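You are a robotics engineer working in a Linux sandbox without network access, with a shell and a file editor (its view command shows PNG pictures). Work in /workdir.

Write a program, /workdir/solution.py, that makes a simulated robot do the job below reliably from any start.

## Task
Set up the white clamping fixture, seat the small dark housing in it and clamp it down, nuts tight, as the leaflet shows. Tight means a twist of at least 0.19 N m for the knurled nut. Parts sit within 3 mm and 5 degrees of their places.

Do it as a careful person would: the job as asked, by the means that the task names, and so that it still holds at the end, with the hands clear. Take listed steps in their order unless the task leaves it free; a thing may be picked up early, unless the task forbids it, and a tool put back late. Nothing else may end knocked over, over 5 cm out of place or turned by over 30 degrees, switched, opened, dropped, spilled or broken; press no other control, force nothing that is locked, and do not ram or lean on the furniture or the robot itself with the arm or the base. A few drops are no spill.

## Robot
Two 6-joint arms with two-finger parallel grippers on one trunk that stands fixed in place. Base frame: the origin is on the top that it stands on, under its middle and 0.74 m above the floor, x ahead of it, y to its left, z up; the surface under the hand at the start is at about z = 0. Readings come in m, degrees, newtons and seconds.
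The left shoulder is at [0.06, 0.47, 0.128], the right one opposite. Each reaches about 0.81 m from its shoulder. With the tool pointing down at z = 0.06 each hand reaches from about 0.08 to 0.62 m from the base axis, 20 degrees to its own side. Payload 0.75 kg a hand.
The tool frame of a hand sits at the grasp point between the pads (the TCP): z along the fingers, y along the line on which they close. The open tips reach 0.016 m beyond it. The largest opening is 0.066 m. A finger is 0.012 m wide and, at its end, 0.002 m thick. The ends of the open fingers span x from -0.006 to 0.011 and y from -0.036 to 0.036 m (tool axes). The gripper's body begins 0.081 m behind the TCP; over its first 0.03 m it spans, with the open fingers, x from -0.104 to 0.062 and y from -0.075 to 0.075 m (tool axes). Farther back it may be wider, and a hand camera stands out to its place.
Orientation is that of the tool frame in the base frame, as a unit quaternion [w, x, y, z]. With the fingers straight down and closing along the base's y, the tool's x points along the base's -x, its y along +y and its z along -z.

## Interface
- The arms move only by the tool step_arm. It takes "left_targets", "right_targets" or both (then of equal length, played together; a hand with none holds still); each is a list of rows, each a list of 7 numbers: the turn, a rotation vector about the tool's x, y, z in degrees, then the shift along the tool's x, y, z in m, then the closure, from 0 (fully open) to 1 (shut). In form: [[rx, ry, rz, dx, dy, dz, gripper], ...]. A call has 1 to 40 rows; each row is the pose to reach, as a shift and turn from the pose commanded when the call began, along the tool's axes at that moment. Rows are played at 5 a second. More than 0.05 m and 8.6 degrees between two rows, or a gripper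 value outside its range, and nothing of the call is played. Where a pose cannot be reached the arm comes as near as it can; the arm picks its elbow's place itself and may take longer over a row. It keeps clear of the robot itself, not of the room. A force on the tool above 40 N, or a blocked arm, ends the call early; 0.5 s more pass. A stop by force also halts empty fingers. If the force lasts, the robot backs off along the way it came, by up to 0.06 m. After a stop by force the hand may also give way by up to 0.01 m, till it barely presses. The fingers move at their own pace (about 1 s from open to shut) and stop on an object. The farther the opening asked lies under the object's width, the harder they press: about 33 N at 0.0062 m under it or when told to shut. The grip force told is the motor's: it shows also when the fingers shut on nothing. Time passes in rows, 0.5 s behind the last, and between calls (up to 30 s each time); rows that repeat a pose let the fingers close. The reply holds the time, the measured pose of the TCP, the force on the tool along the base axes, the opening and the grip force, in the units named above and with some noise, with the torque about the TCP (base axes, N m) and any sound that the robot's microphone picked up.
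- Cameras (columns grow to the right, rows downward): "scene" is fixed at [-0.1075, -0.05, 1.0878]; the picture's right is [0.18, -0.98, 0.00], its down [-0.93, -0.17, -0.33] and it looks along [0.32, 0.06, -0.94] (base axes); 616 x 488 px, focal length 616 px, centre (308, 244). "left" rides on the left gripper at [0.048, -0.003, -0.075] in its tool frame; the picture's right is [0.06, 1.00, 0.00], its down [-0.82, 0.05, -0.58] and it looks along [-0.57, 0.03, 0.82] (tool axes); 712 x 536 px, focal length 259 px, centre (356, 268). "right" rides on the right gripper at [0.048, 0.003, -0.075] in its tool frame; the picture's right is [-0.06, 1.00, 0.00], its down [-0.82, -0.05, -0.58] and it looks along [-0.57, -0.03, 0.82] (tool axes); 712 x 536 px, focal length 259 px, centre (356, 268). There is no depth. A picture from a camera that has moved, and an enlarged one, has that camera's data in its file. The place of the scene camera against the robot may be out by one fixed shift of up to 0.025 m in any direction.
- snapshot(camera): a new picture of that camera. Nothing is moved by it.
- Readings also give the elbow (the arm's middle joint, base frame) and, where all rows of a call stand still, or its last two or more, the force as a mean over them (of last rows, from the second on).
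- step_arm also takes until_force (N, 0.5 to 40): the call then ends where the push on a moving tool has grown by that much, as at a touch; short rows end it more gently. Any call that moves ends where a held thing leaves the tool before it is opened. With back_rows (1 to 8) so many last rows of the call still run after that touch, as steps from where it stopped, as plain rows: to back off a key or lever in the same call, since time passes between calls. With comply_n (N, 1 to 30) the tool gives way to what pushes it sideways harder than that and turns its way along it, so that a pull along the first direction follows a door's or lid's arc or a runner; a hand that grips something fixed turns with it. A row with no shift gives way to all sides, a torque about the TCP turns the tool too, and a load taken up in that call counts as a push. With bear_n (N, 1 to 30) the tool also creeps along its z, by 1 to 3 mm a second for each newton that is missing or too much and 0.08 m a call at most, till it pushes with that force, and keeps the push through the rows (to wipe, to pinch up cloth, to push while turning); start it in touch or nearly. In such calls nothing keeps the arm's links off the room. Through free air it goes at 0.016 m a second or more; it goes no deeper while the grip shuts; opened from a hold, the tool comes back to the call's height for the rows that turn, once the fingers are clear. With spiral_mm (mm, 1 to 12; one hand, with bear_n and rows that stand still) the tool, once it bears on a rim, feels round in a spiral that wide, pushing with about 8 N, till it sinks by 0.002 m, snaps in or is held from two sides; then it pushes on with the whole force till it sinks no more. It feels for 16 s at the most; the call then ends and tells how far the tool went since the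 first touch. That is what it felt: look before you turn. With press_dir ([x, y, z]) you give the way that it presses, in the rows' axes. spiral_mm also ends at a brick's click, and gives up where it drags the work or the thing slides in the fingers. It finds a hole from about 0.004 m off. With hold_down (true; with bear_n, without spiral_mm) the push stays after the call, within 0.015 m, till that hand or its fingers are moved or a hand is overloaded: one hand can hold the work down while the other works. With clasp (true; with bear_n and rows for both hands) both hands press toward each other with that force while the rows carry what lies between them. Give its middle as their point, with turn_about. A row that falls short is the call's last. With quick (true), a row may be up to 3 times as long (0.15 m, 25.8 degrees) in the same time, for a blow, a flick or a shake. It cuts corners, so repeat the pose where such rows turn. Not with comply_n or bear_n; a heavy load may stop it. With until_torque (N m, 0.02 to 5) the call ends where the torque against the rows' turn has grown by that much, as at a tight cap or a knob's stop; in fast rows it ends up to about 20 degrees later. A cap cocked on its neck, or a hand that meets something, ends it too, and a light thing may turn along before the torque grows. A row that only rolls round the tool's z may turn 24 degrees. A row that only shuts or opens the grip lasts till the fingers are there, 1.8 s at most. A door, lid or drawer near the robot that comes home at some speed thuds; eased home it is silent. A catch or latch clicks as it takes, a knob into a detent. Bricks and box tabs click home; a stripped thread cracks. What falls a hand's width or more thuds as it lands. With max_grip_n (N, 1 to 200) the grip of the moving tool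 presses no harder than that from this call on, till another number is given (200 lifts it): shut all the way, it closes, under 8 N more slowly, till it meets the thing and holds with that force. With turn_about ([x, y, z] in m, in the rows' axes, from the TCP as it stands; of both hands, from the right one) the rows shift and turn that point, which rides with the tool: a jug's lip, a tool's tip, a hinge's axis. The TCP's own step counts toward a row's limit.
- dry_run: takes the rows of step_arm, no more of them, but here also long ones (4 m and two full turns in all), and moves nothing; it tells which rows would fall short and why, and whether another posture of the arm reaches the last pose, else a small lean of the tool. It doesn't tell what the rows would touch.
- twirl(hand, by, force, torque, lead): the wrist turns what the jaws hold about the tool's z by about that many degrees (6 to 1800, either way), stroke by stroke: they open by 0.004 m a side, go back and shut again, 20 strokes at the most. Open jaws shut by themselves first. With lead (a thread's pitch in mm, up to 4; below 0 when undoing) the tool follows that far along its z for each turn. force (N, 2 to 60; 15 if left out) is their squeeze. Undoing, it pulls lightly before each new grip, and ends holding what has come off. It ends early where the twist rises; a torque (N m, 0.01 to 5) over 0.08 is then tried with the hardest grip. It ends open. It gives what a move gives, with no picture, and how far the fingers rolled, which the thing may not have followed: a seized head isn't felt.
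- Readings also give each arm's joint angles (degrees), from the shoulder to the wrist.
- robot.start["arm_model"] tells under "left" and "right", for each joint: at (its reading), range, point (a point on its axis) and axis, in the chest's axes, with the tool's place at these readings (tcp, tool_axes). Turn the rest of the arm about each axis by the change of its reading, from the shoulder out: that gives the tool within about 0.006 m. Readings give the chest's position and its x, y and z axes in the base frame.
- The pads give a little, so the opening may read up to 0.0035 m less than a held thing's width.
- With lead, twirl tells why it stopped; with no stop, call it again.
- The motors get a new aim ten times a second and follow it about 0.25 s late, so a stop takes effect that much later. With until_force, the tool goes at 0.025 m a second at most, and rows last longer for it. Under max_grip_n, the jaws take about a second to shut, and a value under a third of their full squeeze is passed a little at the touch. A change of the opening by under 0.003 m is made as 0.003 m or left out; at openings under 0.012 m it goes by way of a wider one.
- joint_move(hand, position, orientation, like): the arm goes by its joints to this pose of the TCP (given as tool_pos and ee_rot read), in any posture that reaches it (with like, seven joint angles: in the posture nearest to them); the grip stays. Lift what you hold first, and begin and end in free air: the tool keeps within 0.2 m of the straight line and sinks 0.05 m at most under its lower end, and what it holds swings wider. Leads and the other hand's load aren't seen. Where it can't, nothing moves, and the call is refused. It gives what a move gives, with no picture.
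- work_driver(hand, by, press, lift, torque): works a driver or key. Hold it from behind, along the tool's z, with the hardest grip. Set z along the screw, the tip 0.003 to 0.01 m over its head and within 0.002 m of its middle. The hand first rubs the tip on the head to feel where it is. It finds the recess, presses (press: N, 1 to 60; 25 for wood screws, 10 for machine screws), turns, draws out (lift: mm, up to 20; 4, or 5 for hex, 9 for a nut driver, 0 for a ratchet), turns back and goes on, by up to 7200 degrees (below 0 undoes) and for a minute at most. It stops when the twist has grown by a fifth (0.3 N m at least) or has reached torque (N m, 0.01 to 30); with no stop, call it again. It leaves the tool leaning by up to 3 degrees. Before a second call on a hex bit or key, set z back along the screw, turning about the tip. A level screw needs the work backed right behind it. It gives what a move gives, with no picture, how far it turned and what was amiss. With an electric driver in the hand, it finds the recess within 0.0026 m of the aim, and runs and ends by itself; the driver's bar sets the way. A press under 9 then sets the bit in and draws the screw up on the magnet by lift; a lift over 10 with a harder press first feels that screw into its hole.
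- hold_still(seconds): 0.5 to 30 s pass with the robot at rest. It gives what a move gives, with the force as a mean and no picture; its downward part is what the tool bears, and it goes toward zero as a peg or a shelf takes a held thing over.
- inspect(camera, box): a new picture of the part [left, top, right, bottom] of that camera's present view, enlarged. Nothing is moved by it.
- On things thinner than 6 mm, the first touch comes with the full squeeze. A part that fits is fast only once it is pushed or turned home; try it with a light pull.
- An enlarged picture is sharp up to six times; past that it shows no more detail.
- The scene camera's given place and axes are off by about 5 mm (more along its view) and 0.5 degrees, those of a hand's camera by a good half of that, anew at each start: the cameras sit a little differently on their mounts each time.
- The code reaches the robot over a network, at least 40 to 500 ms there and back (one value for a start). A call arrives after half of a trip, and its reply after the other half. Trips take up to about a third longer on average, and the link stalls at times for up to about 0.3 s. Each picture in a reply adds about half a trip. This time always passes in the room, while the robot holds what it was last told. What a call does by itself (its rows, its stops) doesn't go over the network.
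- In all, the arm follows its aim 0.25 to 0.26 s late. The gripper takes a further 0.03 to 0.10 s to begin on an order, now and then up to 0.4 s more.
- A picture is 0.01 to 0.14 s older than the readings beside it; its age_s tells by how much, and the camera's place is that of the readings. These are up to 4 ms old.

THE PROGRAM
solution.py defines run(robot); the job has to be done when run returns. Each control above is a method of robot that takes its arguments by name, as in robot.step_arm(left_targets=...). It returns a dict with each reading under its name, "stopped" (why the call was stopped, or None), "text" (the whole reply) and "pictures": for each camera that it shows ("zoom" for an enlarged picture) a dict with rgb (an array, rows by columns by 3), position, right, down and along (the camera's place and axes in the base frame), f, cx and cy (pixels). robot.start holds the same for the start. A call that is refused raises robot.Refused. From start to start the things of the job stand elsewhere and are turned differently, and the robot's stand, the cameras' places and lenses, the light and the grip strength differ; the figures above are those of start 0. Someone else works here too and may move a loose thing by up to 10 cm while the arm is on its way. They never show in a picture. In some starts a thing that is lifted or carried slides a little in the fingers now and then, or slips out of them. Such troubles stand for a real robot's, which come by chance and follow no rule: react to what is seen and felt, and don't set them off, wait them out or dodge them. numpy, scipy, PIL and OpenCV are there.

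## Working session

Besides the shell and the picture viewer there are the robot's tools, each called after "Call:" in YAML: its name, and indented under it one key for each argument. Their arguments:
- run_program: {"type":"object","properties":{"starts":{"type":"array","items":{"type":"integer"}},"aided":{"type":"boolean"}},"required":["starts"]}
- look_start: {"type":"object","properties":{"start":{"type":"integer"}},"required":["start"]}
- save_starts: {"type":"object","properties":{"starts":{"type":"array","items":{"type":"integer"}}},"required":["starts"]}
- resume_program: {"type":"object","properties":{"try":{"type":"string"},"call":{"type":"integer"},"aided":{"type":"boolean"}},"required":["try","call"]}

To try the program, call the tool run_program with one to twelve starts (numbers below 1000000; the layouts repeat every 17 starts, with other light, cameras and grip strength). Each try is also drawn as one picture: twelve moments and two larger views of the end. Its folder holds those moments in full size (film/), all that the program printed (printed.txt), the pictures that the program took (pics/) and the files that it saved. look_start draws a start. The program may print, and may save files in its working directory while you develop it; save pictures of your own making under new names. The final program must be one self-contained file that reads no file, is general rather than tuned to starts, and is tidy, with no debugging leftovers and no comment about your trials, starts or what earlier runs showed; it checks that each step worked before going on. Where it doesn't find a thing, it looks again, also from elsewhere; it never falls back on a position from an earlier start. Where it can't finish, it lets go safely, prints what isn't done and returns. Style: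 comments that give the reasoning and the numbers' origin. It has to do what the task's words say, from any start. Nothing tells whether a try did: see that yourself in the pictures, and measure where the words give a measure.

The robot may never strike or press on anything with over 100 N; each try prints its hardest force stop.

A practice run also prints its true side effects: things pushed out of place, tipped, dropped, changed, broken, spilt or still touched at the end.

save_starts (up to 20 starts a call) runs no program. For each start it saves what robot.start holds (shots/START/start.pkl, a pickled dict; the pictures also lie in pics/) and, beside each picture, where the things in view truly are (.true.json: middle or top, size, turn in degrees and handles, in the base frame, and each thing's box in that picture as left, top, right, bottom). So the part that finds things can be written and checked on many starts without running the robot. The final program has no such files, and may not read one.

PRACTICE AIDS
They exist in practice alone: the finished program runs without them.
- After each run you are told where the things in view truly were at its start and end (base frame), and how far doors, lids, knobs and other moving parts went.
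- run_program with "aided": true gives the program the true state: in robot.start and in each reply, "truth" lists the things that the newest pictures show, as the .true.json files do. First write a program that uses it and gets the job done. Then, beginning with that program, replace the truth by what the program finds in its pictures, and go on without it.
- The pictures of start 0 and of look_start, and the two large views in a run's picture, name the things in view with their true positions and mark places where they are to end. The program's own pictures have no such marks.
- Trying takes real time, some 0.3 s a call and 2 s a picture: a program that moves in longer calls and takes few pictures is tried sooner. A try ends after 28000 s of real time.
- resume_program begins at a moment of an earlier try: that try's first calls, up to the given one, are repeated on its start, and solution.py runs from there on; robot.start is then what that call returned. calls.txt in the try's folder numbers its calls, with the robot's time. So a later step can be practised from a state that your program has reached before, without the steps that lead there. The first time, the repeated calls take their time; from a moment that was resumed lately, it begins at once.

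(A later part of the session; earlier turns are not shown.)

```bash
cd /workdir; sed -n 260,520p src/i_job.py
```

```text
            T = self.aim_at(arm, seat, fixture)
        return T

    def feed_in(self, arm, seat, planned):
        """Takes the part from the hover down to where it is let go."""
        part, kind = arm.part, seat.kind
        for attempt in range(6):
            T = self.line_up(arm, seat, planned)
            held = part.held

            def height():
                return (arm.tool() @ held)[2, 3] - (T @ held)[2, 3]

            # Later tries feel round the place, in case the pictures are misread in the same way each time.
            arm.trim(shifted(T, (attempt > 1) * 1.2 * MM * rot(Z, 1.6 * attempt) @ X), place(held), 0.5 * MM)
            # The arm is soft, about 1 N a mm: a part that is caught on the entry is pressed gently, and stays high.
            depth = max(seat.entry - 8 * MM, seat.release)
            self.checked(arm, arm.lower(place(held), (T @ held)[2, 3] + depth, 3 * MM))
            note('enter', kind=kind.name, short=height() - seat.inside, off=difference(arm.tool() @ held, T @ held), force=arm.read('contact_force'))  # DEV
            # Or it tips over in the fingers. The tilt of a round part is hard to measure.
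            if height() < seat.inside and (kind is PAD or not self.look_at_load(arm) or tilt(part.T) < (20 if kind.round else 10) * DEG):
                break
            self.line(arm, raised(arm.tool(), seat.hover - height()), free=False)
        else:
            raise Trouble(f'the {kind.name} does not go in')
        part.held = held
        if depth > seat.release + 0.1 * MM:
            self.line(arm, raised(T, seat.release), 0.012, free=False)
        note('seated', kind=kind.name, short=height() - seat.release, off=difference(arm.tool() @ part.held, T @ part.held), force=arm.read('contact_force'))  # DEV

    def insert(self, arm, seat, planned):
        part = arm.part
        self.travel(arm, raised(planned, seat.hover))
        try:
            self.feed_in(arm, seat, planned)
        except Slip:
            # It may well have fallen into its seat.
            self.bench.loose.append(part)
            self.lost_near = None
        clear = planned[2, 3] + min(seat.hover, seat.entry + 0.02) + 0.01
        self.let_go(arm, part, max(clear - arm.tool()[2, 3], 0.005) * Z)
        self.confirm(arm, part, seat)

    def is_at(self, arm, kind, goal):
        """Whether the hand sees a part at this pose on the fixture. The fixture, seen from the same spot, refines the calibration."""
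        bench = self.bench
        arm.grip(arm.OPENING)
        view = bench.look(arm)
        fit = bench.fit_fixture(view)
        if fit.support > 0.6 and fit.points > 100:
            bench.sight(arm, view, fit)
            bench.calibrate()
        goal = bench.fixture @ goal
        view = bench.look(arm, apply(goal, kind.height * Z), min(1.15 * kind.size + 0.02, 0.17))
        if kind is PAD:
            # Down in the cup its edge is in the shade, but its colour shows.
            share = np.average(view.colour('red'), weights=kind.shape.silhouette(view, goal) * (1 - view.blind) + 1e-6)
            note('pad', share=share)  # DEV
            return share > 0.2
        fit = fit_part(view, kind, [goal], [0.05, 0.05, 0.03, 0.001, 0.001, 0.004])
        note('confirm', kind=kind.name, support=fit.support, error=difference(fit.T, goal), points=fit.points)  # DEV
        return fit.support > 0.5

    def confirm(self, arm, part, seat):
        """Checks in a picture that the part is in its seat; if it is not seen there, once more from another side."""
        bench, kind = self.bench, seat.kind
        goal = raised(seat.T, THREAD_START - seat.T[2, 3]) if kind is NUT else seat.T
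        part.T = bench.fixture @ goal
        bench.loose.remove(part)
        bench.placed.append(part)
        self.seated[seat] = part
        if not self.is_at(arm, kind, goal):
            arm, T = viewpoint(bench, apply(part.T, kind.height * Z), max(0.05, 0.2 - part.T[2, 3]), unlike=arm.tool())
            if arm is not None:
                self.travel(arm, T, arm.OPENING)
            if arm is None or not self.is_at(arm, kind, goal):
                self.write_off(seat)

    def write_off(self, seat):
        part = self.seated.pop(seat)
        self.bench.placed.remove(part)
        self.lost_near = place(part.T) * (1, 1, 0)
        raise Trouble(f'the {part.kind.name} is not in its place')

    def fill(self, seat):
        """Brings one part to its seat, by way of the mat if no single grip does for both ends."""
        bench, kind = self.bench, seat.kind
        for _ in range(4):
            if seat in self.seated:
                return
            if self.lost_near is not None or all(part.doubts for part in bench.spare(kind)):
                self.search([kind])
            arm, part, onward, seater, later = choose(bench, seat)
            self.pick(arm, part, onward)
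            T, cost = cheapest(*placings(arm, Relief(bench.things()), seat, bench.fixture, part.held[None]))
            note('plan', kind=kind.name, side=arm.side, cost=cost, relay=later.min() + RELAY, slant=slant(T))  # DEV
            if cost <= later.min() + RELAY + 0.5:
                return self.insert(arm, seat, T)
            self.put_down(arm, seater, later)
        raise Trouble(f'no grip of the {kind.name} suits its place')

    def clear_the_way(self):
        for arm, part in hemmed_in(self.bench):
            self.pick(arm, part, np.zeros(len(grips(part.kind))))
            self.put_down(arm, arm)

    # -- nuts

    def wind(self, arm, seat, level, step):
        """Turns a nut down to this level, by this angle a row, or till it begins to bear.

        The wrist alone turns, stroke by stroke, while the nut slides down between the pads. (The robot's own twirl
        lets this soft arm sink with every stroke.) The turns, counted from the thread's start, tell the nut's
        height better than a picture from above.
        """
        nut, end = self.seated[seat], 160 * DEG
        while nut.T[2, 3] > level + 0.05 * MM and not nut.bears:
            self.checked(arm, arm.play([arm.aim] + [arm.spun(-end)] * 3, [NUT.gap] * 3 + [0]))
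            if arm.gap < NUT.width / 2 and nut.T[2, 3] > THREAD_START - THREAD_LEAD:
                self.write_off(seat)
            self.check_nut_grip(arm)
            stroke = min(2 * np.pi * (nut.T[2, 3] - level) / THREAD_LEAD, 2 * end)
            stopped = arm.play(np.linspace(arm.aim, arm.spun(stroke - end), 2 + int(stroke / step))[1:], until_torque=0.18)
            nut.T = raised(nut.T, -THREAD_LEAD * (arm.joints()[5] + end) / (2 * np.pi))
            note('stroke', z=nut.T[2, 3] / MM, tip=apply(arm.tool(), TIP * Z) / MM, slant=slant(arm.tool()) / DEG, gap=arm.gap / MM, F=arm.read('contact_force'), M=arm.twist, stopped=stopped and stopped[:30])  # DEV
            nut.bears = 'torque' in (stopped or '') and nut.T[2, 3] < seat.T[2, 3] + 4 * MM
            self.checked(arm, None if nut.bears else stopped)

    def check_nut_grip(self, arm):
        if abs(arm.gap - NUT.width) > 5 * MM:
            raise Trouble(f'the fingers shut to {arm.gap / MM:.0f} mm on a nut')

    def draw_tight(self, arm, nut):
        """Turns a nut in small steps till it is tight. Returns how far it has given since it last was, or infinity.

        A stop on torque comes so late that the fingers would roll off a tight nut; so the twist is read at rest.
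        The knurl grips best with the fingers turned as they were the last time.
        """
        before, nut.tight_at = nut.tight_at, None
        start = -50 * DEG if before is None else wrap(before, np.pi) - 8 * DEG
        self.checked(arm, arm.play([arm.aim, arm.spun(start - 10 * DEG), arm.spun(start), arm.spun(start)], NUT.gap))
        friction = arm.twist
        self.checked(arm, arm.grip(0))
        self.check_nut_grip(arm)
        most, best = 0, start
        for spin in np.arange(start + 4 * DEG, min(start + 100 * DEG, 164 * DEG), 4 * DEG):
            self.checked(arm, arm.play([arm.spun(spin)] * 2))
            twist = arm.twist - friction
            most, best = max((most, best), (twist, spin))
            note('step', angle=(spin - start) / DEG, spin=(arm.joints()[5] - start) / DEG, twist=twist, friction=friction, gap=arm.gap / MM, F=arm.read('contact_force'), yaw=[t['yaw'] for t in self.link.state.get('truth', []) if 'nut' in t['name'] and length(t['centre'] - place(arm.tool())) < 0.03])  # DEV
            # 0.19 N m are asked for, and the reading is good to some 0.03. Where the twist falls again, the pads slip.
            if twist > 0.28 or most > max(0.24, twist + 0.09):
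                nut.tight_at = best
                break
        return np.inf if before is None or nut.tight_at is None else best - start - 8 * DEG

    def turn_nut(self, seat, level, firmly):
        """Turns a nut down to this level; firmly: and draws it tight if it bears. Returns how far it gave then."""
        nut, angle = self.seated[seat], np.inf
        arm, T = round_stud(self.bench, nut, THREAD_START - MM, self.bench.arms)
        _, above = round_stud(self.bench, nut, THREAD_START + NUT.height + 8 * MM, [arm])
        self.travel(arm, above, NUT.gap)
        arm.trim(above, TIP * Z, 1.2 * MM)
        self.line(arm, T, 0.008)
        arm.trim(T, 0.008 * Z, 0.7 * MM)
        self.wind(arm, seat, level, (10 if firmly else 23) * DEG)
        if firmly and nut.bears:
            angle = self.draw_tight(arm, nut)
        arm.grip(NUT.gap)
        self.checked(arm, arm.follow(arm.straight(pose(axes(above) @ rot(Z, arm.joints()[5] - arm.solve(above)[5]), place(above))), 0.015, free=False))
        note('nut', k=SEATS.index(seat) - 13, z=nut.T[2, 3] / MM, angle=angle / DEG, bears=nut.bears)  # DEV
        return angle

    def screw_on(self, seat):
        """Puts a nut on and runs it down to just over its washer."""
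        self.fill(seat)
        self.turn_nut(seat, seat.T[2, 3] + MM, False)

    def tighten(self):
        """The bars rock on the housing, and the housing on its soft pad. So the nuts are drawn down crosswise,
        a millimetre a round, till none of them gives any more."""
        seats = [SEATS[k] for k in (-4, -1, -3, -2)]
        while self.rounds < 9:
            given = [self.turn_nut(seat, seat.T[2, 3] - self.rounds * MM, True) for seat in seats]
            self.rounds += 1
            if max(given) < 14 * DEG:
                return
        raise Trouble('the nuts do not get tight')

    # -- the whole job

    def recover(self):
        """Frees the hands after a step has gone wrong."""
        for arm in self.bench.arms:
            if arm not in self.parked:
                if arm.part is None:
                    arm.grip(min(arm.gap + 0.012, arm.OPENING))
                arm.line(raised(arm.tool(), 0.03), free=False)
                if arm.part is not None:
                    self.put_down(arm, arm)

    def persist(self, step, *arguments, tries=8):
        for attempt in range(tries):
            try:
                if attempt:
                    self.recover()
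                return step(*arguments)
            except Trouble as trouble:
                if attempt == tries - 1:
                    raise
                print(f'Trying again: {trouble}.')
                self.bench.upset = True

    def give_up(self, trouble):
        left = collections.Counter(step[0] for step in self.steps)
        print(f'Giving up: {trouble}. Not done:', '; '.join(what + f' ({n} times)' * (n > 1) for what, n in left.items()) + '.')
        for step in (self.recover, self.withdraw):
            try:
                self.persist(step, tries=2)
            except Trouble as trouble:
                print(f'The hands are not clear: {trouble}.')

    def withdraw(self):
        for arm in self.bench.arms:
            self.park(arm)

    def work(self):
        while self.steps:
            checkpoint(self, self.steps[0][0])  # DEV
            _, step, *arguments = self.steps[0]
            self.persist(getattr(self, step), *arguments)
            self.steps.pop(0)


def run(robot):
    job = Job(robot)
    try:
        job.work()
    except Trouble as trouble:
        job.give_up(trouble)
```

```bash
cd /workdir; cat src/d_arm.py src/e_room.py
```

```text
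# ---------------------------------------------------------------- one arm

class Link:
    """The connection to the robot; keeps the newest readings."""

    def __init__(self, robot):
        self.robot, self.state = robot, robot.start

    def call(self, name, **arguments):
        try:
            reply = getattr(self.robot, name)(**arguments)
        except self.robot.Refused as refusal:
            raise Trouble(f'{name} was refused: {refusal}') from None
        if 'left_tool_pos' in reply:
            self.state = reply
        return reply

    def picture(self, camera, box=None):
        if box is None:
            return self.call('snapshot', camera=camera)['pictures'][camera]
        return self.call('inspect', camera=camera, box=[int(round(v)) for v in box])['pictures']['zoom']


def camera_pose(picture):
    left, _, right = np.linalg.svd(np.c_[picture['right'], picture['down'], picture['along']])
    return pose(left @ right, picture['position'])


class Arm:
    """Kinematics, calibration and motion of one arm.

    Joint vectors are in rad, in the order waist, shoulder, elbow, roll, pitch, spin, with the left
    arm's mirrored joints counted like the right one's. Link sizes are those of arm_model.
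    """
    UPPER = np.array([0.05955, 0, 0.3])
    FOREARM = 0.3
    HAND = 0.1997
    OPENING = 0.066
    TOUCH = 3.5  # N; at rest the joints' friction shows less than this in the upward force
    # Calibration: joint offsets, sag of shoulder and elbow per N m, turn and shift of the camera on its mount.
    SPREAD = np.r_[[2 * DEG] * 6, 0.03 * DEG, 0.15 * DEG, [0.3 * DEG] * 3, [3 * MM] * 3]

    def __init__(self, link, side):
        self.link, self.side = link, side
        self.outward = 1 if side == 'left' else -1
        self.sign = np.array([-1, 1, 1, -1, 1, -1]) if side == 'left' else np.ones(6)
        # A little inside the joints' ranges. The elbow is straight at 11 degrees, the wrist's axes line up at
        # pitch 0, and the robot won't turn a waist more than 77 degrees toward its trunk.
        self.low = np.array([-75.5 if side == 'left' else -120, -95, 20, -100, 15, -168]) * DEG
        self.high = np.array([120 if side == 'left' else 75.5, 68, 166, 100, 122, 168]) * DEG
        start = link.robot.start
        self.shoulder = np.round(np.array(start['arm_model'][side]['point'][1]) + start['chest position'], 3)
        self.aim = self.joints()
        self.aim_known = False
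        self.closure = 0.0
        self.mount = inverse(self.chain(self.aim)[0]) @ camera_pose(start['pictures'][side])
        self.mount[:3, 3] = np.array([47.6, -2.9 * self.outward, -75.4]) * MM
        self.lens = start['pictures'][side]
        self.calibration = np.zeros(len(self.SPREAD))
        self.tips_seen = None  # the point between the fingertips, in the camera's frame
        self.bias = np.zeros(6)
        self.part = None

    # -- kinematics

    def chain(self, q):
        """Tool pose, a point on each joint's axis, and the axes."""
        waist = rot(Z, q[..., 0])
        upper = waist @ rot(Y, q[..., 1])
        fore = upper @ rot(Y, q[..., 2])
        rolled = fore @ rot(Z, q[..., 3])
        tool = rolled @ rot(Y, q[..., 4]) @ rot(Z, q[..., 5])
        elbow = self.shoulder + upper @ self.UPPER
        wrist = elbow + self.FOREARM * fore[..., 2]
        return (pose(tool, wrist + self.HAND * tool[..., 2]), [self.shoulder, self.shoulder, elbow, wrist, wrist, wrist],
                [Z, waist[..., 1], waist[..., 1], fore[..., 2], rolled[..., 1], tool[..., 2]])

    def jacobian(self, q, point=(0, 0, 0)):
        """Turn of the tool and shift of a point on it, for each joint."""
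        T, points, joint_axes = self.chain(q)
        return np.hstack([joint_axes, np.cross(joint_axes, apply(T, point) - points)]).T

    @staticmethod
    def weight(q):
        """The links' moments about shoulder and elbow, in N m."""
        at_elbow = 3.5 * np.sin(q[..., 1] + q[..., 2])
        return at_elbow + 6.2 * np.sin(q[..., 1] + 11.2 * DEG), at_elbow

    def bend(self, q, calibration):
        """What the true joints differ from the readings: fixed offsets, and sag under the links' weight."""
        sag = np.zeros_like(q)
        sag[..., 1:3] = np.stack(self.weight(q), -1) * calibration[6:8]
        return calibration[:6] + sag

    def tool(self, q=None, calibration=None):
        """The true pose of the tool at the given readings, or now."""
        q = self.joints() if q is None else q
        return self.chain(q + self.bend(q, self.calibration if calibration is None else calibration))[0]

    def camera_on_tool(self, calibration=None):
        return nudged(self.mount, (self.calibration if calibration is None else calibration)[8:])

    def solve(self, T):
        """The readings at which the tool truly has this pose (elbow up). See ease for whether it can."""
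        wrist = place(T) - self.HAND * T[..., :3, 2] - self.shoulder
        upper, crank = length(self.UPPER), np.arctan2(self.UPPER[0], self.UPPER[2])
        fold = np.arccos(np.clip((length(wrist) ** 2 - upper ** 2 - self.FOREARM ** 2) / (2 * upper * self.FOREARM), -1, 1))
        waist = np.arctan2(wrist[..., 1], wrist[..., 0])
        shoulder = (np.arctan2(length(wrist[..., :2]), wrist[..., 2]) - crank
                    - np.arctan2(self.FOREARM * np.sin(fold), upper + self.FOREARM * np.cos(fold)))
        rest = (rot(Z, waist) @ rot(Y, shoulder + fold + crank)).swapaxes(-1, -2) @ axes(T)
        q = np.stack([waist, shoulder, fold + crank, np.arctan2(rest[..., 1, 2], rest[..., 0, 2]),
                      tilt(rest), np.arctan2(rest[..., 2, 1], -rest[..., 2, 0])], -1)
        return q - self.bend(q, self.calibration)

    def ease(self, q):
        """1 or more where all joints are comfortably far from their ends, below zero where the pose is out of reach."""
        return np.minimum((q - self.low) / [5, 8, 22, 12, 12, 15], (self.high - q) / [5, 6, 12, 12, 8, 15]).min(-1) / DEG

    def guarded(self, q, hand):
        """Whether the robot would refuse these readings because points of the hand come too near the arm's foot or the pole.

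        The guard's sizes were mapped with dry_run. It goes by the readings, not by where the hand truly is.
        """
        points = apply(self.chain(q)[0], hand)
        x, y, z = np.moveaxis(points, -1, 0)
        return ((length((points - self.shoulder)[..., :2]) < 0.117) & (z < 0.087)
                | (np.hypot(x, y) < 0.054) & (z < 0.07) | (np.hypot(x + 0.39 * z, y) < 0.046)).any(-1)

    def within(self, q):
        return np.clip(q, self.low - 0.5 * DEG, self.high + 0.5 * DEG)

    def stretch(self, T):
        """Readings for a stack of poses. To get to a place that is too far, the tool leans outward as much as it has to."""
        q = self.solve(T)
        far = q[:, 2] < self.low[2]
        if far.any():
            across = unit(np.cross(place(T[far]) - self.shoulder, Z))
            lean = np.zeros(far.sum())
            for step in 20 * DEG / 2 ** np.arange(10):
                q[far] = self.solve(pose(rot(across, lean) @ axes(T[far]), place(T[far])))
                lean = np.clip(lean + np.where(q[far, 2] < self.low[2], step, -step), 0, None)
        return self.within(q)

    def straight(self, T, start=None):
        """Joint readings along the straight line to a pose, as near as the joints' ranges allow."""
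        start = self.tool() if start is None else start
        move = difference(T, start)
        count = 1 + int(max(length(move[3:]) / 0.01, length(move[:3]) / (3 * DEG)))
        return self.stretch(nudged(start, np.outer(np.arange(1, count + 1) / count, move)))

    @staticmethod
    def swing(start, end):
        """Joint readings along the straight line in joint space."""
        return np.linspace(start, end, 2 + int((np.abs(end - start) * [3, 3, 2, 1, 1, 0.5]).max() / (4 * DEG)))[1:]

    # -- readings

    def read(self, name):
        return self.link.state[f'{self.side}_{name}']

    def joints(self):
        """The joint readings (0.1 degree steps), refined by the finer reading of the tool's place."""
        q = np.array(self.read('joint angles'))[[0, 1, 3, 4, 5, 6]] * self.sign * DEG
        told = pose(from_quaternion(self.read('ee_rot')), self.read('tool_pos'))
        weight = 1 / np.r_[[0.04 * DEG] * 3, [0.1 * MM] * 3]
        A = np.vstack([self.jacobian(q) * weight[:, None], np.eye(6) / (0.03 * DEG)])
        return q + np.linalg.lstsq(A, np.r_[difference(told, self.chain(q)[0]) * weight, np.zeros(6)], rcond=None)[0]

    @property
    def gap(self):
        return self.read('finger_gap')

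    @property
    def twist(self):
        """The torque against a clockwise turn of the tool."""
        return -self.tool()[:3, 2] @ self.read('moment')

    # -- motion

    def play(self, aims, gap=None, **options):
        """Plays joint aims, one a row, with the fingers asked to this gap, or one for each. Returns why it stopped, or None."""
        closures = np.full(len(aims), self.closure if gap is None else np.clip(1 - np.array(gap) / self.OPENING, 0, 1))
        aims = np.vstack([self.aim, aims])
        moves = difference(self.chain(aims[1:])[0], self.chain(aims[:-1])[0])
        # A row may go 0.05 m and 8.6 degrees, or 24 degrees if the wrist alone spins.
        pieces = np.where(np.diff(aims[:, :5], axis=0).any(1), np.maximum(length(moves[:, :3]) / (8 * DEG), length(moves[:, 3:]) / 0.046),
                          np.abs(np.diff(aims[:, 5])) / (23.5 * DEG)).astype(int) + 1
        aims = np.vstack([np.linspace(a, b, n + 1)[1:] for a, b, n in zip(aims, aims[1:], pieces)])
        closures = np.repeat(closures, pieces)
        for first in range(0, len(aims), 40):
            chunk = slice(first, first + 40)
            steps = inverse(self.chain(self.aim)[0]) @ self.chain(aims[chunk])[0]
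            rows = np.c_[rotvec(axes(steps)) / DEG, place(steps), closures[chunk]].round(6)
            reply = self.link.call('step_arm', **{f'{self.side}_targets': rows.tolist()}, **options)
            self.aim, self.closure = aims[chunk][-1], closures[chunk][-1]
            short = [str(text) for key, text in reply.items() if key.startswith(f'{self.side} hand')]
            if reply['stopped'] or short:
                self.lose_aim()
                return reply['stopped'] or short[0]
        return None

    def spun(self, angle):
        """The present aim with the wrist's spin at this angle."""
        return np.r_[self.aim[:5], angle]

    def lose_aim(self):
        """Rows count from the commanded pose. After a stop that pose is only known to be near the readings."""
        self.aim, self.aim_known, self.bias = self.joints(), False, np.zeros(6)

    def renew_aim(self):
        """In free air, joint_move gives the arm a commanded pose that is known exactly."""
        if not self.aim_known:
            T = self.chain(self.aim)[0]
            self.link.call('joint_move', hand=self.side, position=place(T).tolist(), orientation=to_quaternion(axes(T)))
            self.aim_known, self.bias = True, np.zeros(6)

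    def droop(self, q):
        """The part of the links' weight that the motors leave to their springs, as an angle to aim higher by."""
        at_shoulder, at_elbow = self.weight(q)
        droop = np.zeros_like(q)
        droop[..., 1], droop[..., 2] = 0.55 - 0.17 * at_shoulder - 0.16 * at_elbow, 1.19 - 0.49 * at_elbow
        return droop * DEG

    def band(self, q):
        """How far friction leaves each joint behind its aim. At waist and shoulder it grows with the arm's reach."""
        reach = length(self.chain(q)[1][3][..., :2] - self.shoulder[:2])
        return (np.array([0.16, 0.12, 0.45, 0.13, 0.11, 0.25]) + np.multiply.outer(reach, [0.3, 1.25, 0, 0, 0, 0])) * DEG

    def pace(self, path, step, turn):
        """Resamples a joint path into rows of at most this length and turn, slowing toward both ends."""
        poses = self.chain(path)[0]
        moves = difference(poses[1:], poses[:-1])
        run = np.r_[0, np.cumsum(np.maximum(length(moves[:, 3:]) / step, length(moves[:, :3]) / turn) + 1e-9)]
        speeds = np.ones(1)
        while speeds.sum() < run[-1]:
            k = np.arange(len(speeds) + 1)
            speeds = np.minimum(1, np.minimum(0.5 * (k + 1), 0.15 * 2.0 ** np.minimum(k[::-1], 5)))
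        at = np.cumsum(speeds) / speeds.sum() * run[-1]
        return np.array([np.interp(at, run, joint) for joint in path.T]).T

    def follow(self, path, step=0.035, turn=6.5 * DEG, gap=None, free=True):
        """Moves through these joint readings, each aim leading by the joint's lag. Returns why it stopped, or None.

        free: nothing is touched on the way, so what is left over at the end can be learnt from.
        """
        start = anchor = self.joints()
        rows = self.pace(np.vstack([start, path]), step, turn)
        way, travel, lead, aims = np.zeros(6), np.zeros(6), self.aim - start, []
        for q, band, droop in zip(rows, self.band(rows), self.droop(rows)):
            moving = np.abs(q - anchor) > 0.04 * DEG
            travel = np.where(moving, np.where(np.sign(q - anchor) == way, travel, 0) + np.abs(q - anchor), travel)
            way = np.where(moving, np.sign(q - anchor), way)
            anchor = np.where(moving, q, anchor)
            lead = np.where(way != 0, self.bias + droop + way * band, lead)
            aims.append(np.clip(q + lead, self.low - 1.3 * DEG, self.high + 1.3 * DEG))
        # An aim that stays ahead makes its joint creep on, so most of that lead is taken back on arrival.
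        stopped = self.play(aims + [aims[-1], aims[-1] - 0.7 * way * band], gap)
        if free and not stopped:
            missed = np.clip(rows[-1] - self.joints(), -DEG, DEG)
            note('lag', side=self.side, lead=self.aim - self.joints(), held=self.part and self.part.kind.name, q=rows[-1], missed=missed, way=way, travel=travel, bias=self.bias, band=band, known=self.aim_known, step=step)  # DEV
            self.bias = self.bias + 0.6 * missed * (travel > 0.5 * DEG)
        return stopped

    def line(self, T, step=0.02, **options):
        return self.follow(self.straight(T), step, **options)

    def lower(self, point, z, tolerance):
        """Lowers a point of the tool by a few mm to this level, or till it meets something.

        Waist and elbow rest, as their friction would throw it off its line. Where the shoulder stops short with
        nothing under the tool, its aim is put further ahead.
        """
        T, moving = self.tool(), [1, 3, 4, 5]
        T = raised(T, z - apply(T, point)[2])
        for _ in range(4):
            q = self.joints()
            for _ in range(2):
                error = np.r_[difference(T, self.tool(q))[2], apply(T, point) - apply(self.tool(q), point)]
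                q[moving] += np.linalg.solve(self.jacobian(q, point)[2:, moving], error)
            if self.ease(q) < 0 or length(difference(self.tool(q), T)[:3]) > 4 * DEG:
                q = self.straight(T)[-1]
            stopped = self.follow([q], 0.004, free=False)
            note('lower', short=(apply(self.tool(), point)[2] - z) / MM, F=self.read('contact_force')[2])  # DEV
            if stopped or apply(self.tool(), point)[2] < z + tolerance or self.read('contact_force')[2] > self.TOUCH:
                return stopped
            self.bias[1] += min((q - self.joints())[1], 0.35 * DEG)
        return None

    def trim(self, T, point, tolerance):
        """Brings a point of the tool over where it is at pose T. The wrist alone does it: its friction costs least."""
        for _ in range(5):
            q = self.joints()
            error = np.r_[difference(T, self.tool(q))[2], (apply(T, point) - apply(self.tool(q), point))[:2]]
            note('trim', error=error)  # DEV
            if length(error[1:]) < tolerance and abs(error[0]) < tolerance / 0.04:
                break
            scale = np.array([0.04, 1, 1])  # a turn counts as much as it moves the end of a strap
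            A = np.vstack([self.jacobian(q, point)[2:5, 3:] * scale[:, None], 0.008 * np.eye(3)])
            q[3:] += np.clip(np.linalg.lstsq(A, np.r_[error * scale, 0, 0, 0], rcond=None)[0], -2 * DEG, 2 * DEG)
            if self.follow([self.within(q)], free=False):
                break
            self.bias[3:] += 0.5 * np.clip(q - self.joints(), -0.4 * DEG, 0.4 * DEG)[3:]

    def grip(self, gap):
        return self.play([self.aim], gap)


# ---------------------------------------------------------------- room to move

def hand_points(gap):
    """Points on the hand's lower surfaces (tool frame), close enough that no stud slips between them."""
    def face(xs, ys, z, spacing=7):
        return box(*[np.linspace(a, b, 1 + int(np.ceil((b - a) / spacing))) for a, b in (xs, ys)], [z])

    body = [face((-20, 33), (-76, 76), -73),  # the fingers' rail, and its sides
            *[face((x, x), (-76, 76), z) for x in (-20, 33) for z in (-88, -102)], *[face((-20, 33), (y, y), -102) for y in (-76, 76)],
            face((33, 63), (-8, 8), -75), face((63, 63), (-8, 8), -96),  # the hand camera
            face((-110, -27), (-24, 24), -103), face((-110, -110), (-24, 24), -143, 16),  # the box on the other side
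            ring(36, -140, n=8), ring(40, -200, n=8)]  # the wrist
    finger = [face((-1.5 - 0.24 * up, 8.5 + 0.24 * up), (0, 1.5 + 0.29 * up), 16 - up, 9) for up in (0, 5, 12, 22, 35, 50)]
    finger = np.vstack(finger + [face((-20, 28.5), (3, 28), -46, 9)]) + (0, gap / MM / 2, 0)
    return np.vstack(body + [finger, finger * (1, -1, 1)]) * MM


class Relief:
    """A map of how high things stand on the bench; tells how much room an arm has."""
    CELL = 2 * MM
    CORNER = np.array([-0.2, -0.8])
    SIZE = (500, 800)
    MARGINS = np.array([0, 2, 4, 6, 10, 16]) * MM

    def __init__(self, things):
        top = np.zeros(self.SIZE, np.float32)
        for shape, T in things:
            for (corners, _), faces in zip(shape.solids, shape.faces):
                corners, planes = apply(T, corners), faces @ inverse(T)
                cells = self.cells(corners)
                first, last = cells.min(0), cells.max(0) + 1
                inside = np.zeros(last - first, np.uint8)
                cv2.fillConvexPoly(inside, cv2.convexHull((cells - first)[:, ::-1].astype(np.int32)), 1)
                under = np.argwhere(inside) + first
                roofs = planes[planes[:, 2] > 0.1]
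                heights = (-((self.CORNER + under * self.CELL) @ roofs[:, :2].T + roofs[:, 3]) / roofs[:, 2]).min(1)
                np.maximum.at(top, tuple(under.T), np.minimum(heights, corners[:, 2].max()))
        self.maps = [cv2.dilate(top, cv2.getStructuringElement(cv2.MORPH_ELLIPSE, (1 + 2 * round(margin / self.CELL),) * 2))
                     for margin in self.MARGINS]

    @classmethod
    def cells(cls, points):
        return np.clip(np.rint((points[..., :2] - cls.CORNER) / cls.CELL).astype(int), 0, np.array(cls.SIZE) - 1)

    def height(self, point):
        return float(self.maps[0][tuple(self.cells(point))])

    def room(self, arm, q, gap, load=None):
        """For each posture, how far the arm and its load stay from everything (16 mm at most); -1 mm if they touch.

        The fingertips need room only to their sides: they are meant to come down to what a part lies on.
        """
        T, (shoulder, _, elbow, wrist, *_), _ = arm.chain(q + arm.bend(q, arm.calibration))
        own = hand_points(gap)
        upright = np.clip((0.01 - own[:, 2]) / 0.03, 0, 1)
        # Upper arm and forearm are some 60 mm thick; their undersides are what could touch.
        share = np.linspace(0, 1, 16)[:, None]
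        links = np.concatenate([(shoulder + share * (elbow - shoulder)[:, None])[:, 8:],
                                elbow[:, None] + share * (wrist - elbow)[:, None]], 1)
        across = 0.022 * unit(np.cross(Z, wrist - shoulder))[:, None]
        points = [apply(T, own)] + [links + k * across - 0.035 * Z for k in (-1, 0, 1)]
        points = np.concatenate(points + ([apply(T, load)] if load is not None else []), 1)
        upright = np.r_[upright, np.ones(points.shape[1] - len(own))]
        rows, columns = np.moveaxis(self.cells(points), -1, 0)
        cells, heights = rows * self.SIZE[1] + columns, points[..., 2] + (1 - upright) * 1.5 * MM
        room, clear = np.full(len(q), -MM), np.flatnonzero(~arm.guarded(q, own[::3]))
        for margin, top in zip(self.MARGINS, self.maps):
            clear = clear[(heights[clear] - margin * upright >= top.take(cells[clear])).all(1)]
            room[clear] = margin
        return room

    def route(self, arm, end):
        """A joint path to these readings: straight up, across and straight down, no higher than it has to be."""
        start = arm.joints()
        A, B = arm.tool(start), arm.tool(end)
        load = None if arm.part is None else apply(arm.part.held, arm.part.kind.shape.skin)
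        gap = max(arm.gap, (1 - arm.closure) * arm.OPENING)
        wanted = self.room(arm, np.array([start, end]), gap, load)
        best, lowest = None, min(A[2, 3], B[2, 3])
        if apart(A, B) > 0.1:
            lowest = max(lowest, 0.085)  # over any small part that the pictures have missed
        for pull, rise in itertools.product((1, 0.8, 0.6), np.arange(0, 0.36, 0.03)):
            level = lowest + rise
            up, down = (np.vstack([q, arm.straight(raised(T, level - T[2, 3]), T)]) if level > T[2, 3] else q[None]
                        for q, T in ((start, A), (end, B)))
            middle = arm.tool((up[-1] + down[-1]) / 2)
            middle = arm.within(arm.solve(shifted(middle, (pull - 1) * (place(middle) - arm.shoulder) * (1, 1, 0))))
            across = np.vstack([arm.swing(up[-1], middle), arm.swing(middle, down[-1])])
            path = np.vstack([up, across, down[::-1]])
            # Near its two ends the path can't have more room than the ends themselves have.
            tips = place(arm.tool(path))
            need = np.minimum(self.MARGINS[-1], np.minimum(*[room + 0.25 * np.maximum(length((tips - place(T))[:, :2]) - 0.01, 0)
                                                           for room, T in zip(wanted, (A, B))]))
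            lack = (need - self.room(arm, path, gap, load)).max()
            if best is None or lack < best[0]:
                best = lack, path, self.room(arm, path, gap, load).min()
            if lack <= 3 * MM:
                break
        if best[2] < min(wanted.min(), 2 * MM):
            raise Trouble('no free way for the arm')
        return best[1]
```

```bash
cd /workdir; cat src/h_plan.py; cat dev/harness.py dev/build.sh dev/lib.py
```

```text
# ---------------------------------------------------------------- choosing hand, grip and posture
# Every choice gets a cost: about 1 for something awkward, infinite for what can't be done.

LEANS = np.array([0, 3, 6, 9, 13, 18, 24, 30, 37, 44, -3, -6, -9, -13, -18, -24, -30, -37, -44]) * DEG
TIP_CORNERS = np.array([(-1.5, 0, 16), (8.5, 0, 16)]) * MM
CAMERA = np.array([48, 0, -75]) * MM
LOOK_BACK = 0.045  # the hand looks at a part from this far behind its grip
SIGHT = unit(TIP + LOOK_BACK * Z - CAMERA)  # the camera's line of sight to it then, in the tool's axes
LET_GO = 9 * MM  # by how much the fingers open to let go
RELAY = 2.5  # the cost of putting a part down on the mat to take it anew


def grips(kind):
    """The ways to hold a part, as poses of the tool in its frame. The tool may lean about the fingers' line."""
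    leans = LEANS[np.abs(LEANS) < 20 * DEG] if kind is HOUSING else LEANS
    R = pointing_down(0, leans)
    corners = R @ TIP_CORNERS.T
    lower = TIP_CORNERS[corners[:, 2].argmin(1)]
    # A far leaning finger grips with its lower corner.
    middle = np.array([2.5, 0, 16]) * MM
    touch = (R @ (middle + 0.6 * np.clip(np.abs(leans) / (20 * DEG) - 0.5, 0, 1)[:, None] * (lower - middle))[..., None])[..., 0]
    poses = pose(R, np.c_[-touch[:, :2], kind.tips - corners[:, 2].min(1)])
    if kind is HOUSING:
        # It is wider than the hand opens, so it is taken by its wall, where the fingers' line passes over its middle.
        # The fingers follow the wall's slope; else the housing would swing by that much as it is lifted.
        sites = [pose(rot(Z, yaw * DEG), np.r_[site, 0] * MM) @ turned(pose(rot(Z, turn)), rot(X, slope * DEG), 0.112 * Z)
                 for site, yaw, slope in (((16.5, 37.7), -25.3, -11.5), ((16.5, -38), 26.5, 7.5)) for turn in (0, np.pi)]
        return np.concatenate([site @ poses for site in sites])
    return poses


def slant(tools):
    """How far the fingers are from pointing straight down."""
    return np.pi - tilt(tools)


def effort(arm, relief, tools, shifts, gap):
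    """The cost of each tool pose, and of the same poses shifted: for joints near their ends and for little room."""
    q = arm.solve(np.stack([shifted(tools, shift) for shift in shifts], -3))
    ease = arm.ease(q).min(-1)
    cost = np.where(ease < 0, np.inf, 2 * (1 - np.minimum(ease, 1)) ** 2)
    able = np.isfinite(cost)
    if able.any():
        room = relief.room(arm, q[able].reshape(-1, 6), gap).reshape(-1, len(shifts)).min(1)
        cost[able] += np.where(room < 0, np.inf, np.interp(room, Relief.MARGINS, (3, 1.5, 0.7, 0.3, 0.1, 0)))
    return cost + 0.1 * np.abs(q[..., 0, 5] - arm.joints()[5])


def picks(arm, relief, part):
    """Tool poses that grip the part, and their costs: a row for each of its grips."""
    (kind, T), roll = part.stance(), 0
    if kind in STRAPS and tilt(T) > 14 * DEG:
        # A strap that leans far or lies on its side is taken across its width as seen from above.
        roll = np.arctan2(T[2, 1], T[2, 2])
        corners = apply(T, kind.shape.corners)
        T = pose(rot(Z, heading(T)), np.r_[(corners.min(0) + corners.max(0))[:2] / 2, corners[:, 2].min()])
    ways, extra = [pose()], [0]
    if kind in STRAPS:
        # Rolling the hand sideways helps with its reach, and gets a finger under a leaning strap. One that stands
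        # on edge is held high up, so that it can be tipped over its lower edge.
        best, high = (0, 7 * MM - kind.tips) if abs(roll) > 60 * DEG else (np.clip(0.6 * roll, -20 * DEG, 20 * DEG), 0)
        choices = list(itertools.product(np.array([0, 7, -7, 14, -14, 21, -21, 28, -28]) * DEG, (0, 2.5 * MM)))
        ways = [raised(turned(pose(), rot(X, angle), kind.tips * Z), lift + max(high, (kind.width / 2 + 3 * MM) * abs(np.sin(angle))))
                for angle, lift in choices]
        extra = [((angle - best) / (12 * DEG)) ** 2 + lift / (2 * MM) for angle, lift in choices]
    ways, extra = (np.array(ways)[:, None] @ kind.turns).reshape(-1, 4, 4), np.repeat(extra, len(kind.turns))
    # In a tight spot the hand may come down off the part's middle: across it, or along a strap.
    offsets = [(0, 0, 0)] + [(along, across, 0) for along in ((0, 0.014, -0.014, 0.026, -0.026) if kind in STRAPS else [0])
                             for across in ((0, 3.5 * MM, -3.5 * MM) if kind is not HOUSING else [0])][1:]
    all_tools, costs = [], []
    for offset in offsets:
        tools = T @ ways @ shifted(grips(kind), offset)[:, None]
        cost = effort(arm, relief, tools, (0, -LOOK_BACK * tools[..., :3, 2]), kind.gap)
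        for R in part.failed_grips:
            cost = cost + 1.5 * ((axes(tools) * R).sum((-1, -2)) > 1 + 2 * np.cos(20 * DEG))
        if kind is not part.kind:
            # The hand leans over the toppled part's top, so that it can stand it up by leaning the other way.
            cost = cost + (slant(inverse(part.T) @ tools) / (22 * DEG)) ** 2
        grazing = np.clip(np.arccos(-(axes(tools) @ SIGHT)[..., 2]) / (10 * DEG) - 4.5, 0, None)
        all_tools.append(tools)
        costs.append(cost + extra + (slant(tools) / (30 * DEG)) ** 2 + grazing ** 2 + np.abs(offset) @ (1 / 0.014, 1 / 0.0035, 0))
        if costs[0].min() < 2 or arm.ease(arm.solve(tools)).max() < 0:
            break
    return np.concatenate(all_tools, 1), np.concatenate(costs, 1)


def placings(arm, relief, seat, fixture, held):
    """Tool poses that have the part in its seat, and their costs: a row for each way that it may lie in the hand."""
    kind = seat.kind
    tools = fixture @ seat.T @ kind.turns @ inverse(held)[:, None]
    cost = effort(arm, relief, tools, np.outer(np.linspace(seat.release, seat.hover, 3), Z), min(kind.width + 8 * MM, arm.OPENING))
    sideways = 0 if kind is HOUSING else np.abs(tools[..., 2, 1]) / np.sin(8 * DEG)
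    # A small part's distance from the camera is hard to tell. Seen aslant, that shows as an error to the side;
    # and a nut that is seen end-on can't be told from one that stands a few mm higher.
    aslant = np.arccos(-held[:, :3, 2] @ unit(TIP - 0.008 * Z - CAMERA))[:, None] / DEG
    awkward = np.abs(aslant - np.clip(aslant, *{WASHER: (0, 33), NUT: (22, 36)}.get(kind, (0, 180)))) / 6
    return tools, cost + (slant(tools) / (18 * DEG)) ** 2 + sideways ** 2 + awkward ** 2


def round_stud(bench, nut, z, arms):
    """Of these arms the best, and its most upright pose with the fingertips at this level round a nut's stud."""
    relief, middle, options = Relief(bench.things(without=[nut])), np.r_[nut.T[:2, 3], z + 0.008], []
    for arm in arms:
        R = pointing_down(np.arctan2(*(middle - arm.shoulder)[1::-1]), np.arange(0, 25) * DEG)
        tools = pose(R, middle - 0.008 * R[..., 2])
        options.append((arm, *cheapest(tools, effort(arm, relief, tools, [0], NUT.gap) + (slant(tools) / (5 * DEG)) ** 2)))
    arm, T, cost = min(options, key=lambda option: option[2])
    if not np.isfinite(cost):
        raise Trouble('no hand gets at a nut from above')
    return arm, T


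def cheapest(tools, cost):
    index = np.unravel_index(cost.argmin(), cost.shape)
    return tools[index], cost[index]


def choose(bench, seat):
    """The arm and the part for a seat, what each of its grips costs later on, and which arm seats such a part best."""
    relief, held = Relief(bench.things()), inverse(grips(seat.kind))
    later = {arm: placings(arm, relief, seat, bench.fixture, held)[1].min(1) for arm in bench.arms}
    seater = min(bench.arms, key=lambda arm: later[arm].min())
    options = []
    for part in bench.spare(seat.kind):
        relief = Relief(bench.things(without=[part]))
        for arm in bench.arms:
            onward = np.minimum(later[arm], later[seater].min() + RELAY)
            cost = (picks(arm, relief, part)[1].min(1) + onward).min() + 10 * (arm is part.handed_over_by) + 6 * part.doubts
            options.append((cost, arm, part, onward))
    cost, arm, part, onward = min(options, key=lambda option: option[0], default=(np.inf,) * 4)
    if not np.isfinite(cost):
        for part in bench.spare(seat.kind):
            bench.doubt(part)
        raise Trouble(f'no way to bring a {seat.kind.name} to its place')
    return arm, part, onward, seater, later[seater]


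def hemmed_in(bench):
    """Of the parts that come after the housing, those that will be much harder to get at once it is seated."""
    housing, found = bench.spare(HOUSING), []
    for part in [part for kind in (BAR, WASHER, NUT) for part in bench.spare(kind) if apart(part.T, bench.fixture) < 0.22]:
        now = Relief(bench.things(without=[part]))
        then = Relief(bench.things(without=[part] + housing) + bench.to_come())
        cost, arm = min(((picks(arm, now, part)[1].min(), arm) for arm in bench.arms), key=lambda option: option[0])
        if min(picks(arm, then, part)[1].min() for arm in bench.arms) > cost + RELAY:
            found.append((arm, part))
    return found


def lowest_points(arm):
    """What may meet the mat as a part is put down, in the tool's frame: its corners, the opened fingertips and,
    with 5 mm to spare, the ends of the fingers' rail."""
    tips = [TIP_CORNERS + side * (arm.gap + LET_GO) / 2 * Y for side in (1, -1)]
    return np.vstack([apply(arm.part.held, arm.part.kind.shape.corners), *tips, box((-20, 33), (-80, 80), [-70]) * MM])


def resting_place(bench, arm, taker, onward=0):
    """A tool pose that stands the held part on free mat, where the taker can get at it with a grip that suits it later on."""
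    part, relief, later = arm.part, Relief(bench.things()), Relief(bench.things() + bench.to_come())
    kind = part.kind
    spots = box(np.arange(0.08, 0.5, 0.01), np.arange(-0.42, 0.43, 0.01), [0])
    from_any, from_tall = (cv2.distanceTransform((later.maps[0] <= level).astype(np.uint8), cv2.DIST_L2, 5)[tuple(later.cells(spots).T)]
                           * later.CELL for level in (0, LOW - 0.01))
    free = np.minimum(from_any - (kind.foot + kind.width / 2) / 2, from_tall - kind.size / 2)
    crowded = np.where(free < 0.006, np.inf, 2 * np.clip(1 - free / 0.04, 0, 1) ** 2 + np.clip(1.5 - from_tall / 0.08, 0, 1) ** 2)
    rough = crowded + length(spots - place(part.T))
    for hand in (arm, taker):
        outward = np.arctan2(*(spots - hand.shoulder)[:, 1::-1].T)
        rough += np.clip(1.5 - hand.ease(hand.solve(pose(pointing_down(outward), spots + 0.06 * Z))), 0, None)

    # A part that lies aslant in the hand needn't be set down level: from under its tipping angle it falls on its base.
    # If all else fails, it is put down as it hangs from an upright hand.
    rolls = np.linspace(-1, 1, 7) * {PACKING: 50, BAR: 40, SADDLE: 24, NUT: 24}.get(kind, 0) * DEG
    yaws = pose(rot(Z, np.arange(0, 360, 15) * DEG))
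    tools = yaws @ np.vstack([pose(rot(X, np.unique(rolls))) @ inverse(part.held), [pose(pointing_down(0))]])[:, None]
    tools = shifted(tools, -place(tools @ part.held))
    tools = raised(tools, -apply(tools, lowest_points(arm))[..., 2].min(-1))
    drop = apply(tools @ part.held, kind.shape.corners)[..., 2].min(-1)
    extra = np.r_[(np.unique(rolls) / (25 * DEG)) ** 2, 30][:, None] + (tools[..., 2, 1] / np.sin(25 * DEG)) ** 2 + (drop / 0.005) ** 2
    takes = yaws[:1 if kind.round else None, None, None] @ kind.turns[:, None] @ grips(kind)
    footprint = kind.shape.skin[kind.shape.skin[:, 2] < LOW] * (1, 1, 0)
    options = []
    while len(options) < 8 and np.isfinite(rough.min()):
        best = rough.argmin()
        spot, cost = spots[best], crowded[best] + length(spots[best] - place(part.T))
        rough[length(spots - spot) < 0.015] = np.inf
        under = later.maps[3][tuple(np.moveaxis(later.cells(apply(yaws, footprint) + spot), -1, 0))]  # with 6 mm to spare
        there = shifted(tools, spot)
        cost = cost + np.where(under.any(1), np.inf, 0) + extra + effort(arm, relief, there, (0, 0.03 * Z, -0.03 * there[..., :3, 2]), arm.gap + LET_GO)
        if np.isfinite(cost.min()):
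            taking = effort(taker, later, shifted(takes, spot), (0, 0.03 * Z), kind.gap) + (slant(takes) / (30 * DEG)) ** 2
            options.append(cheapest(there, cost + (taking + np.minimum(onward, 2 * RELAY)).min((1, 2))))
            options = [option for option in options if np.isfinite(option[1])]
    if not options:
        raise Trouble(f'no place to put the {kind.name} down')
    return min(options, key=lambda option: option[1])[0]


def viewpoint(bench, point, distance, unlike=None):
    """An arm, and a pose from which its camera has the point just in front of the fingertips; if need be, from a new side."""
    relief = Relief(bench.things())
    tools = shifted(WASHER.turns @ grips(WASHER)[:, None] @ pose(p=-distance * Z), point)
    cost = (slant(tools) / (20 * DEG)) ** 2 + (0 if unlike is None else 2 * np.cos(heading(tools) - heading(unlike)))
    options = [(arm, *cheapest(tools, cost + effort(arm, relief, tools, [0], arm.OPENING))) for arm in bench.arms]
    arm, T, cost = min(options, key=lambda option: option[2])
    return (arm, T) if np.isfinite(cost) else (None, None)


# ---- dev harness (not part of the final program)
import pickle, time, traceback, io
LOG=[]
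def note(kind_,**k): LOG.append(('note:'+kind_,k,{'pictures':{}}))
def _strip(r):
    r=dict(r); P={}
    for c,p in r.get('pictures',{}).items():
        p=dict(p); p['png']=cv2.imencode('.png',np.asarray(p.pop('rgb'))[:,:,::-1],[cv2.IMWRITE_PNG_COMPRESSION,1])[1]; P[c]=p
    r['pictures']=P; return r
_f=open('log.pk','wb')
def _dump():
    while LOG: pickle.dump(LOG.pop(0),_f)
    _f.flush()
_call=Link.call
NCALL=[0]; FIRST=[True]
def _logged(self,name,**a):
    if NCALL[0]>1350: print('DEV: too many calls'); raise SystemExit
    if FIRST[0]: LOG.append(('start',{},_strip(self.robot.start))); FIRST[0]=False
    r=_call(self,name,**a); NCALL[0]+=1; s=_strip(r); s['n']=NCALL[0]; LOG.append((name,a,s)); _dump(); return r
Link.call=_logged
_print=print
def print(*a,**k): note('print',text=' '.join(map(str,a))); _print(f'[{NCALL[0]}]',*a,**k)
class _P(pickle.Pickler):
    def persistent_id(self,o):
        if isinstance(o,Kind): return ('kind',o.name)
        if isinstance(o,Seat): return ('seat',SEATS.index(o))
        if isinstance(o,Link): return ('link',0)
        if isinstance(o,type) and o.__name__ in ('Job','Bench','Arm','Part'): return ('class',o.__name__)
    def reducer_override(self,o):
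        if type(o).__name__ in ('Job','Bench','Arm','Part'): return (object.__new__,(type(o),),o.__dict__)
        return NotImplemented
def checkpoint(job,tag):
    note('checkpoint',tag=tag,n=NCALL[0],left=len(job.steps))
    lens=[a.lens for a in job.bench.arms]+[job.bench.scene_lens]
    small=[dict(l,rgb=np.zeros(l['rgb'].shape,np.uint8)) for l in lens]
    job.bench.arms[0].lens,job.bench.arms[1].lens,job.bench.scene_lens=small
    b=io.BytesIO(); _P(b).dump(job); import zlib; open(f'state_{NCALL[0]}.pz','wb').write(zlib.compress(b.getvalue()))
def restore(robot,path):
    import zlib
    link=Link(robot); NCALL[0]=int(path.split('_')[-1][:-3])
    class U(pickle.Unpickler):
        def persistent_load(self,i):
            return {'kind':lambda:[k for k in KINDS if k.name==i[1]][0],'seat':lambda:SEATS[i[1]],'link':lambda:link,'class':lambda:globals()[i[1]]}[i[0]]()
    job=U(io.BytesIO(zlib.decompress(open(path,'rb').read()))).load()
    if 'left_tool_pos' not in link.state: link.call('hold_still',seconds=.5)
    return job
_run=run
def run(robot):
    t=time.process_time()
    try: _run(robot)
    except SystemExit: pass
    except Exception: print(traceback.format_exc()[-900:])
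    note('end',cpu=time.process_time()-t); _dump()
#!/bin/bash
cd /workdir; cat src/*.py dev/harness.py "$@" > solution.py; python -c "import ast;ast.parse(open('solution.py').read())"
import sys; sys.path.insert(0,'/workdir/dev')
from util import *
import types, glob, json, time
def note(*a,**k): pass
def checkpoint(*a,**k): pass
for f in sorted(glob.glob('/workdir/src/*.py')): exec(compile(open(f).read(),f,'exec'))
np.set_printoptions(suppress=True,linewidth=170,precision=3)
def shot(s):
    st=pickle.load(open(f'/workdir/shots/{s}/start.pkl','rb')); T={}
    for c in ('scene','left','right'):
        for t in json.load(open(f'/workdir/shots/{s}/pics/000_{c}.true.json'))['things']: T[(t['name'],tuple(t['centre']))]=t
    return st,list(T.values())
def draw(v,shape,T,im=None,col=(0,255,0),sp=4):
    im=v.rgb.copy() if im is None else im
    for u in shape.edge_points(v,T,sp)[1]: cv2.circle(im,tuple(np.round(u*16).astype(int)),10,col,-1,cv2.LINE_AA,4)
    return im
def views_of(d):
    """(meta, picture) for every picture that has a view note"""
    L=load(d); out=[]; last=None
    for n,k,r in L:
        if r['pictures'] and n!='start': last=list(r['pictures'].values())[0]; last['truth']=r.get('truth'); last['n']=r.get('n')
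        if n=='note:view': out.append((k,last))
    st=L[0][2]
    for p in st['pictures'].values(): img(p)
    return L,st,out
def mkview(B,k,p):
    img(p); v=View(p,k['T'],B.mats[k['side']])
    if k['side']!='scene': v.ignore(finger_shape(k['gap']),k['tool'],1.2*MM/.1*v.f)
    return v
TRUTH={'locating cup':CUP,'nose pad':PAD,'small axle housing':HOUSING,'brass packing piece':PACKING,'vee saddle':SADDLE,'clamp bar':BAR,'thick washer':WASHER,'knurled nut':NUT}
def true_pose(t):
    k=TRUTH[t['name']]; yaw=t['yaw']+(90 if k in (PACKING,SADDLE,BAR) else 0)
    return pose(rot(Z,yaw*DEG),np.array(t['centre'])-[0,0,k.height/2])
def anchored(run,s):
    """views of a stage-1 run with cameras anchored at the true fixture"""
    import os
    c=f'/workdir/tmp/anch_{run}_{s}.pkl'
    L,st,V=views_of(f'{run}_start{s}'); B=Bench(Link(types.SimpleNamespace(start=st))); tr=shot(s%17)[1]
    F=pose(p=np.array([t for t in tr if t['name']=='nose pad'][0]['centre'])*[1,1,0]+[-.08,-.257,0]); B.fixture=F
    vs=[mkview(B,*x) for x in V[2:]]
    if os.path.exists(c): Ts=pickle.load(open(c,'rb'))
    else:
        T=F@inverse(find_fixture(vs[0],F).T)@vs[0].T
        for v in vs[:10]: v.T=T
        f=fit_shape(FIXTURE,vs[1:10],F,[.02]*6,(8,5,3,2)); T=F@inverse(f.T)@T
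        Ts=[T]*10+[F@inverse(find_fixture(v,F).T)@v.T for v in vs[10:]]; pickle.dump(Ts,open(c,'wb'))
    for v,T in zip(vs,Ts): v.T=T
    return B,vs,tr
def view_at(d,ns):
    L,st,V=views_of(d); B=Bench(Link(types.SimpleNamespace(start=st)))
    out={p['n']:(mkview(B,k,p),k,p.get('truth')) for k,p in V if p['n'] in ns}
    return [out[n] for n in ns]
def notes(d,tag):
    n=0; out=[]
    for name,k,r in load(d):
        n=r.get('n',n)
        if name=='note:'+tag: out.append((n,k))
    return out
```

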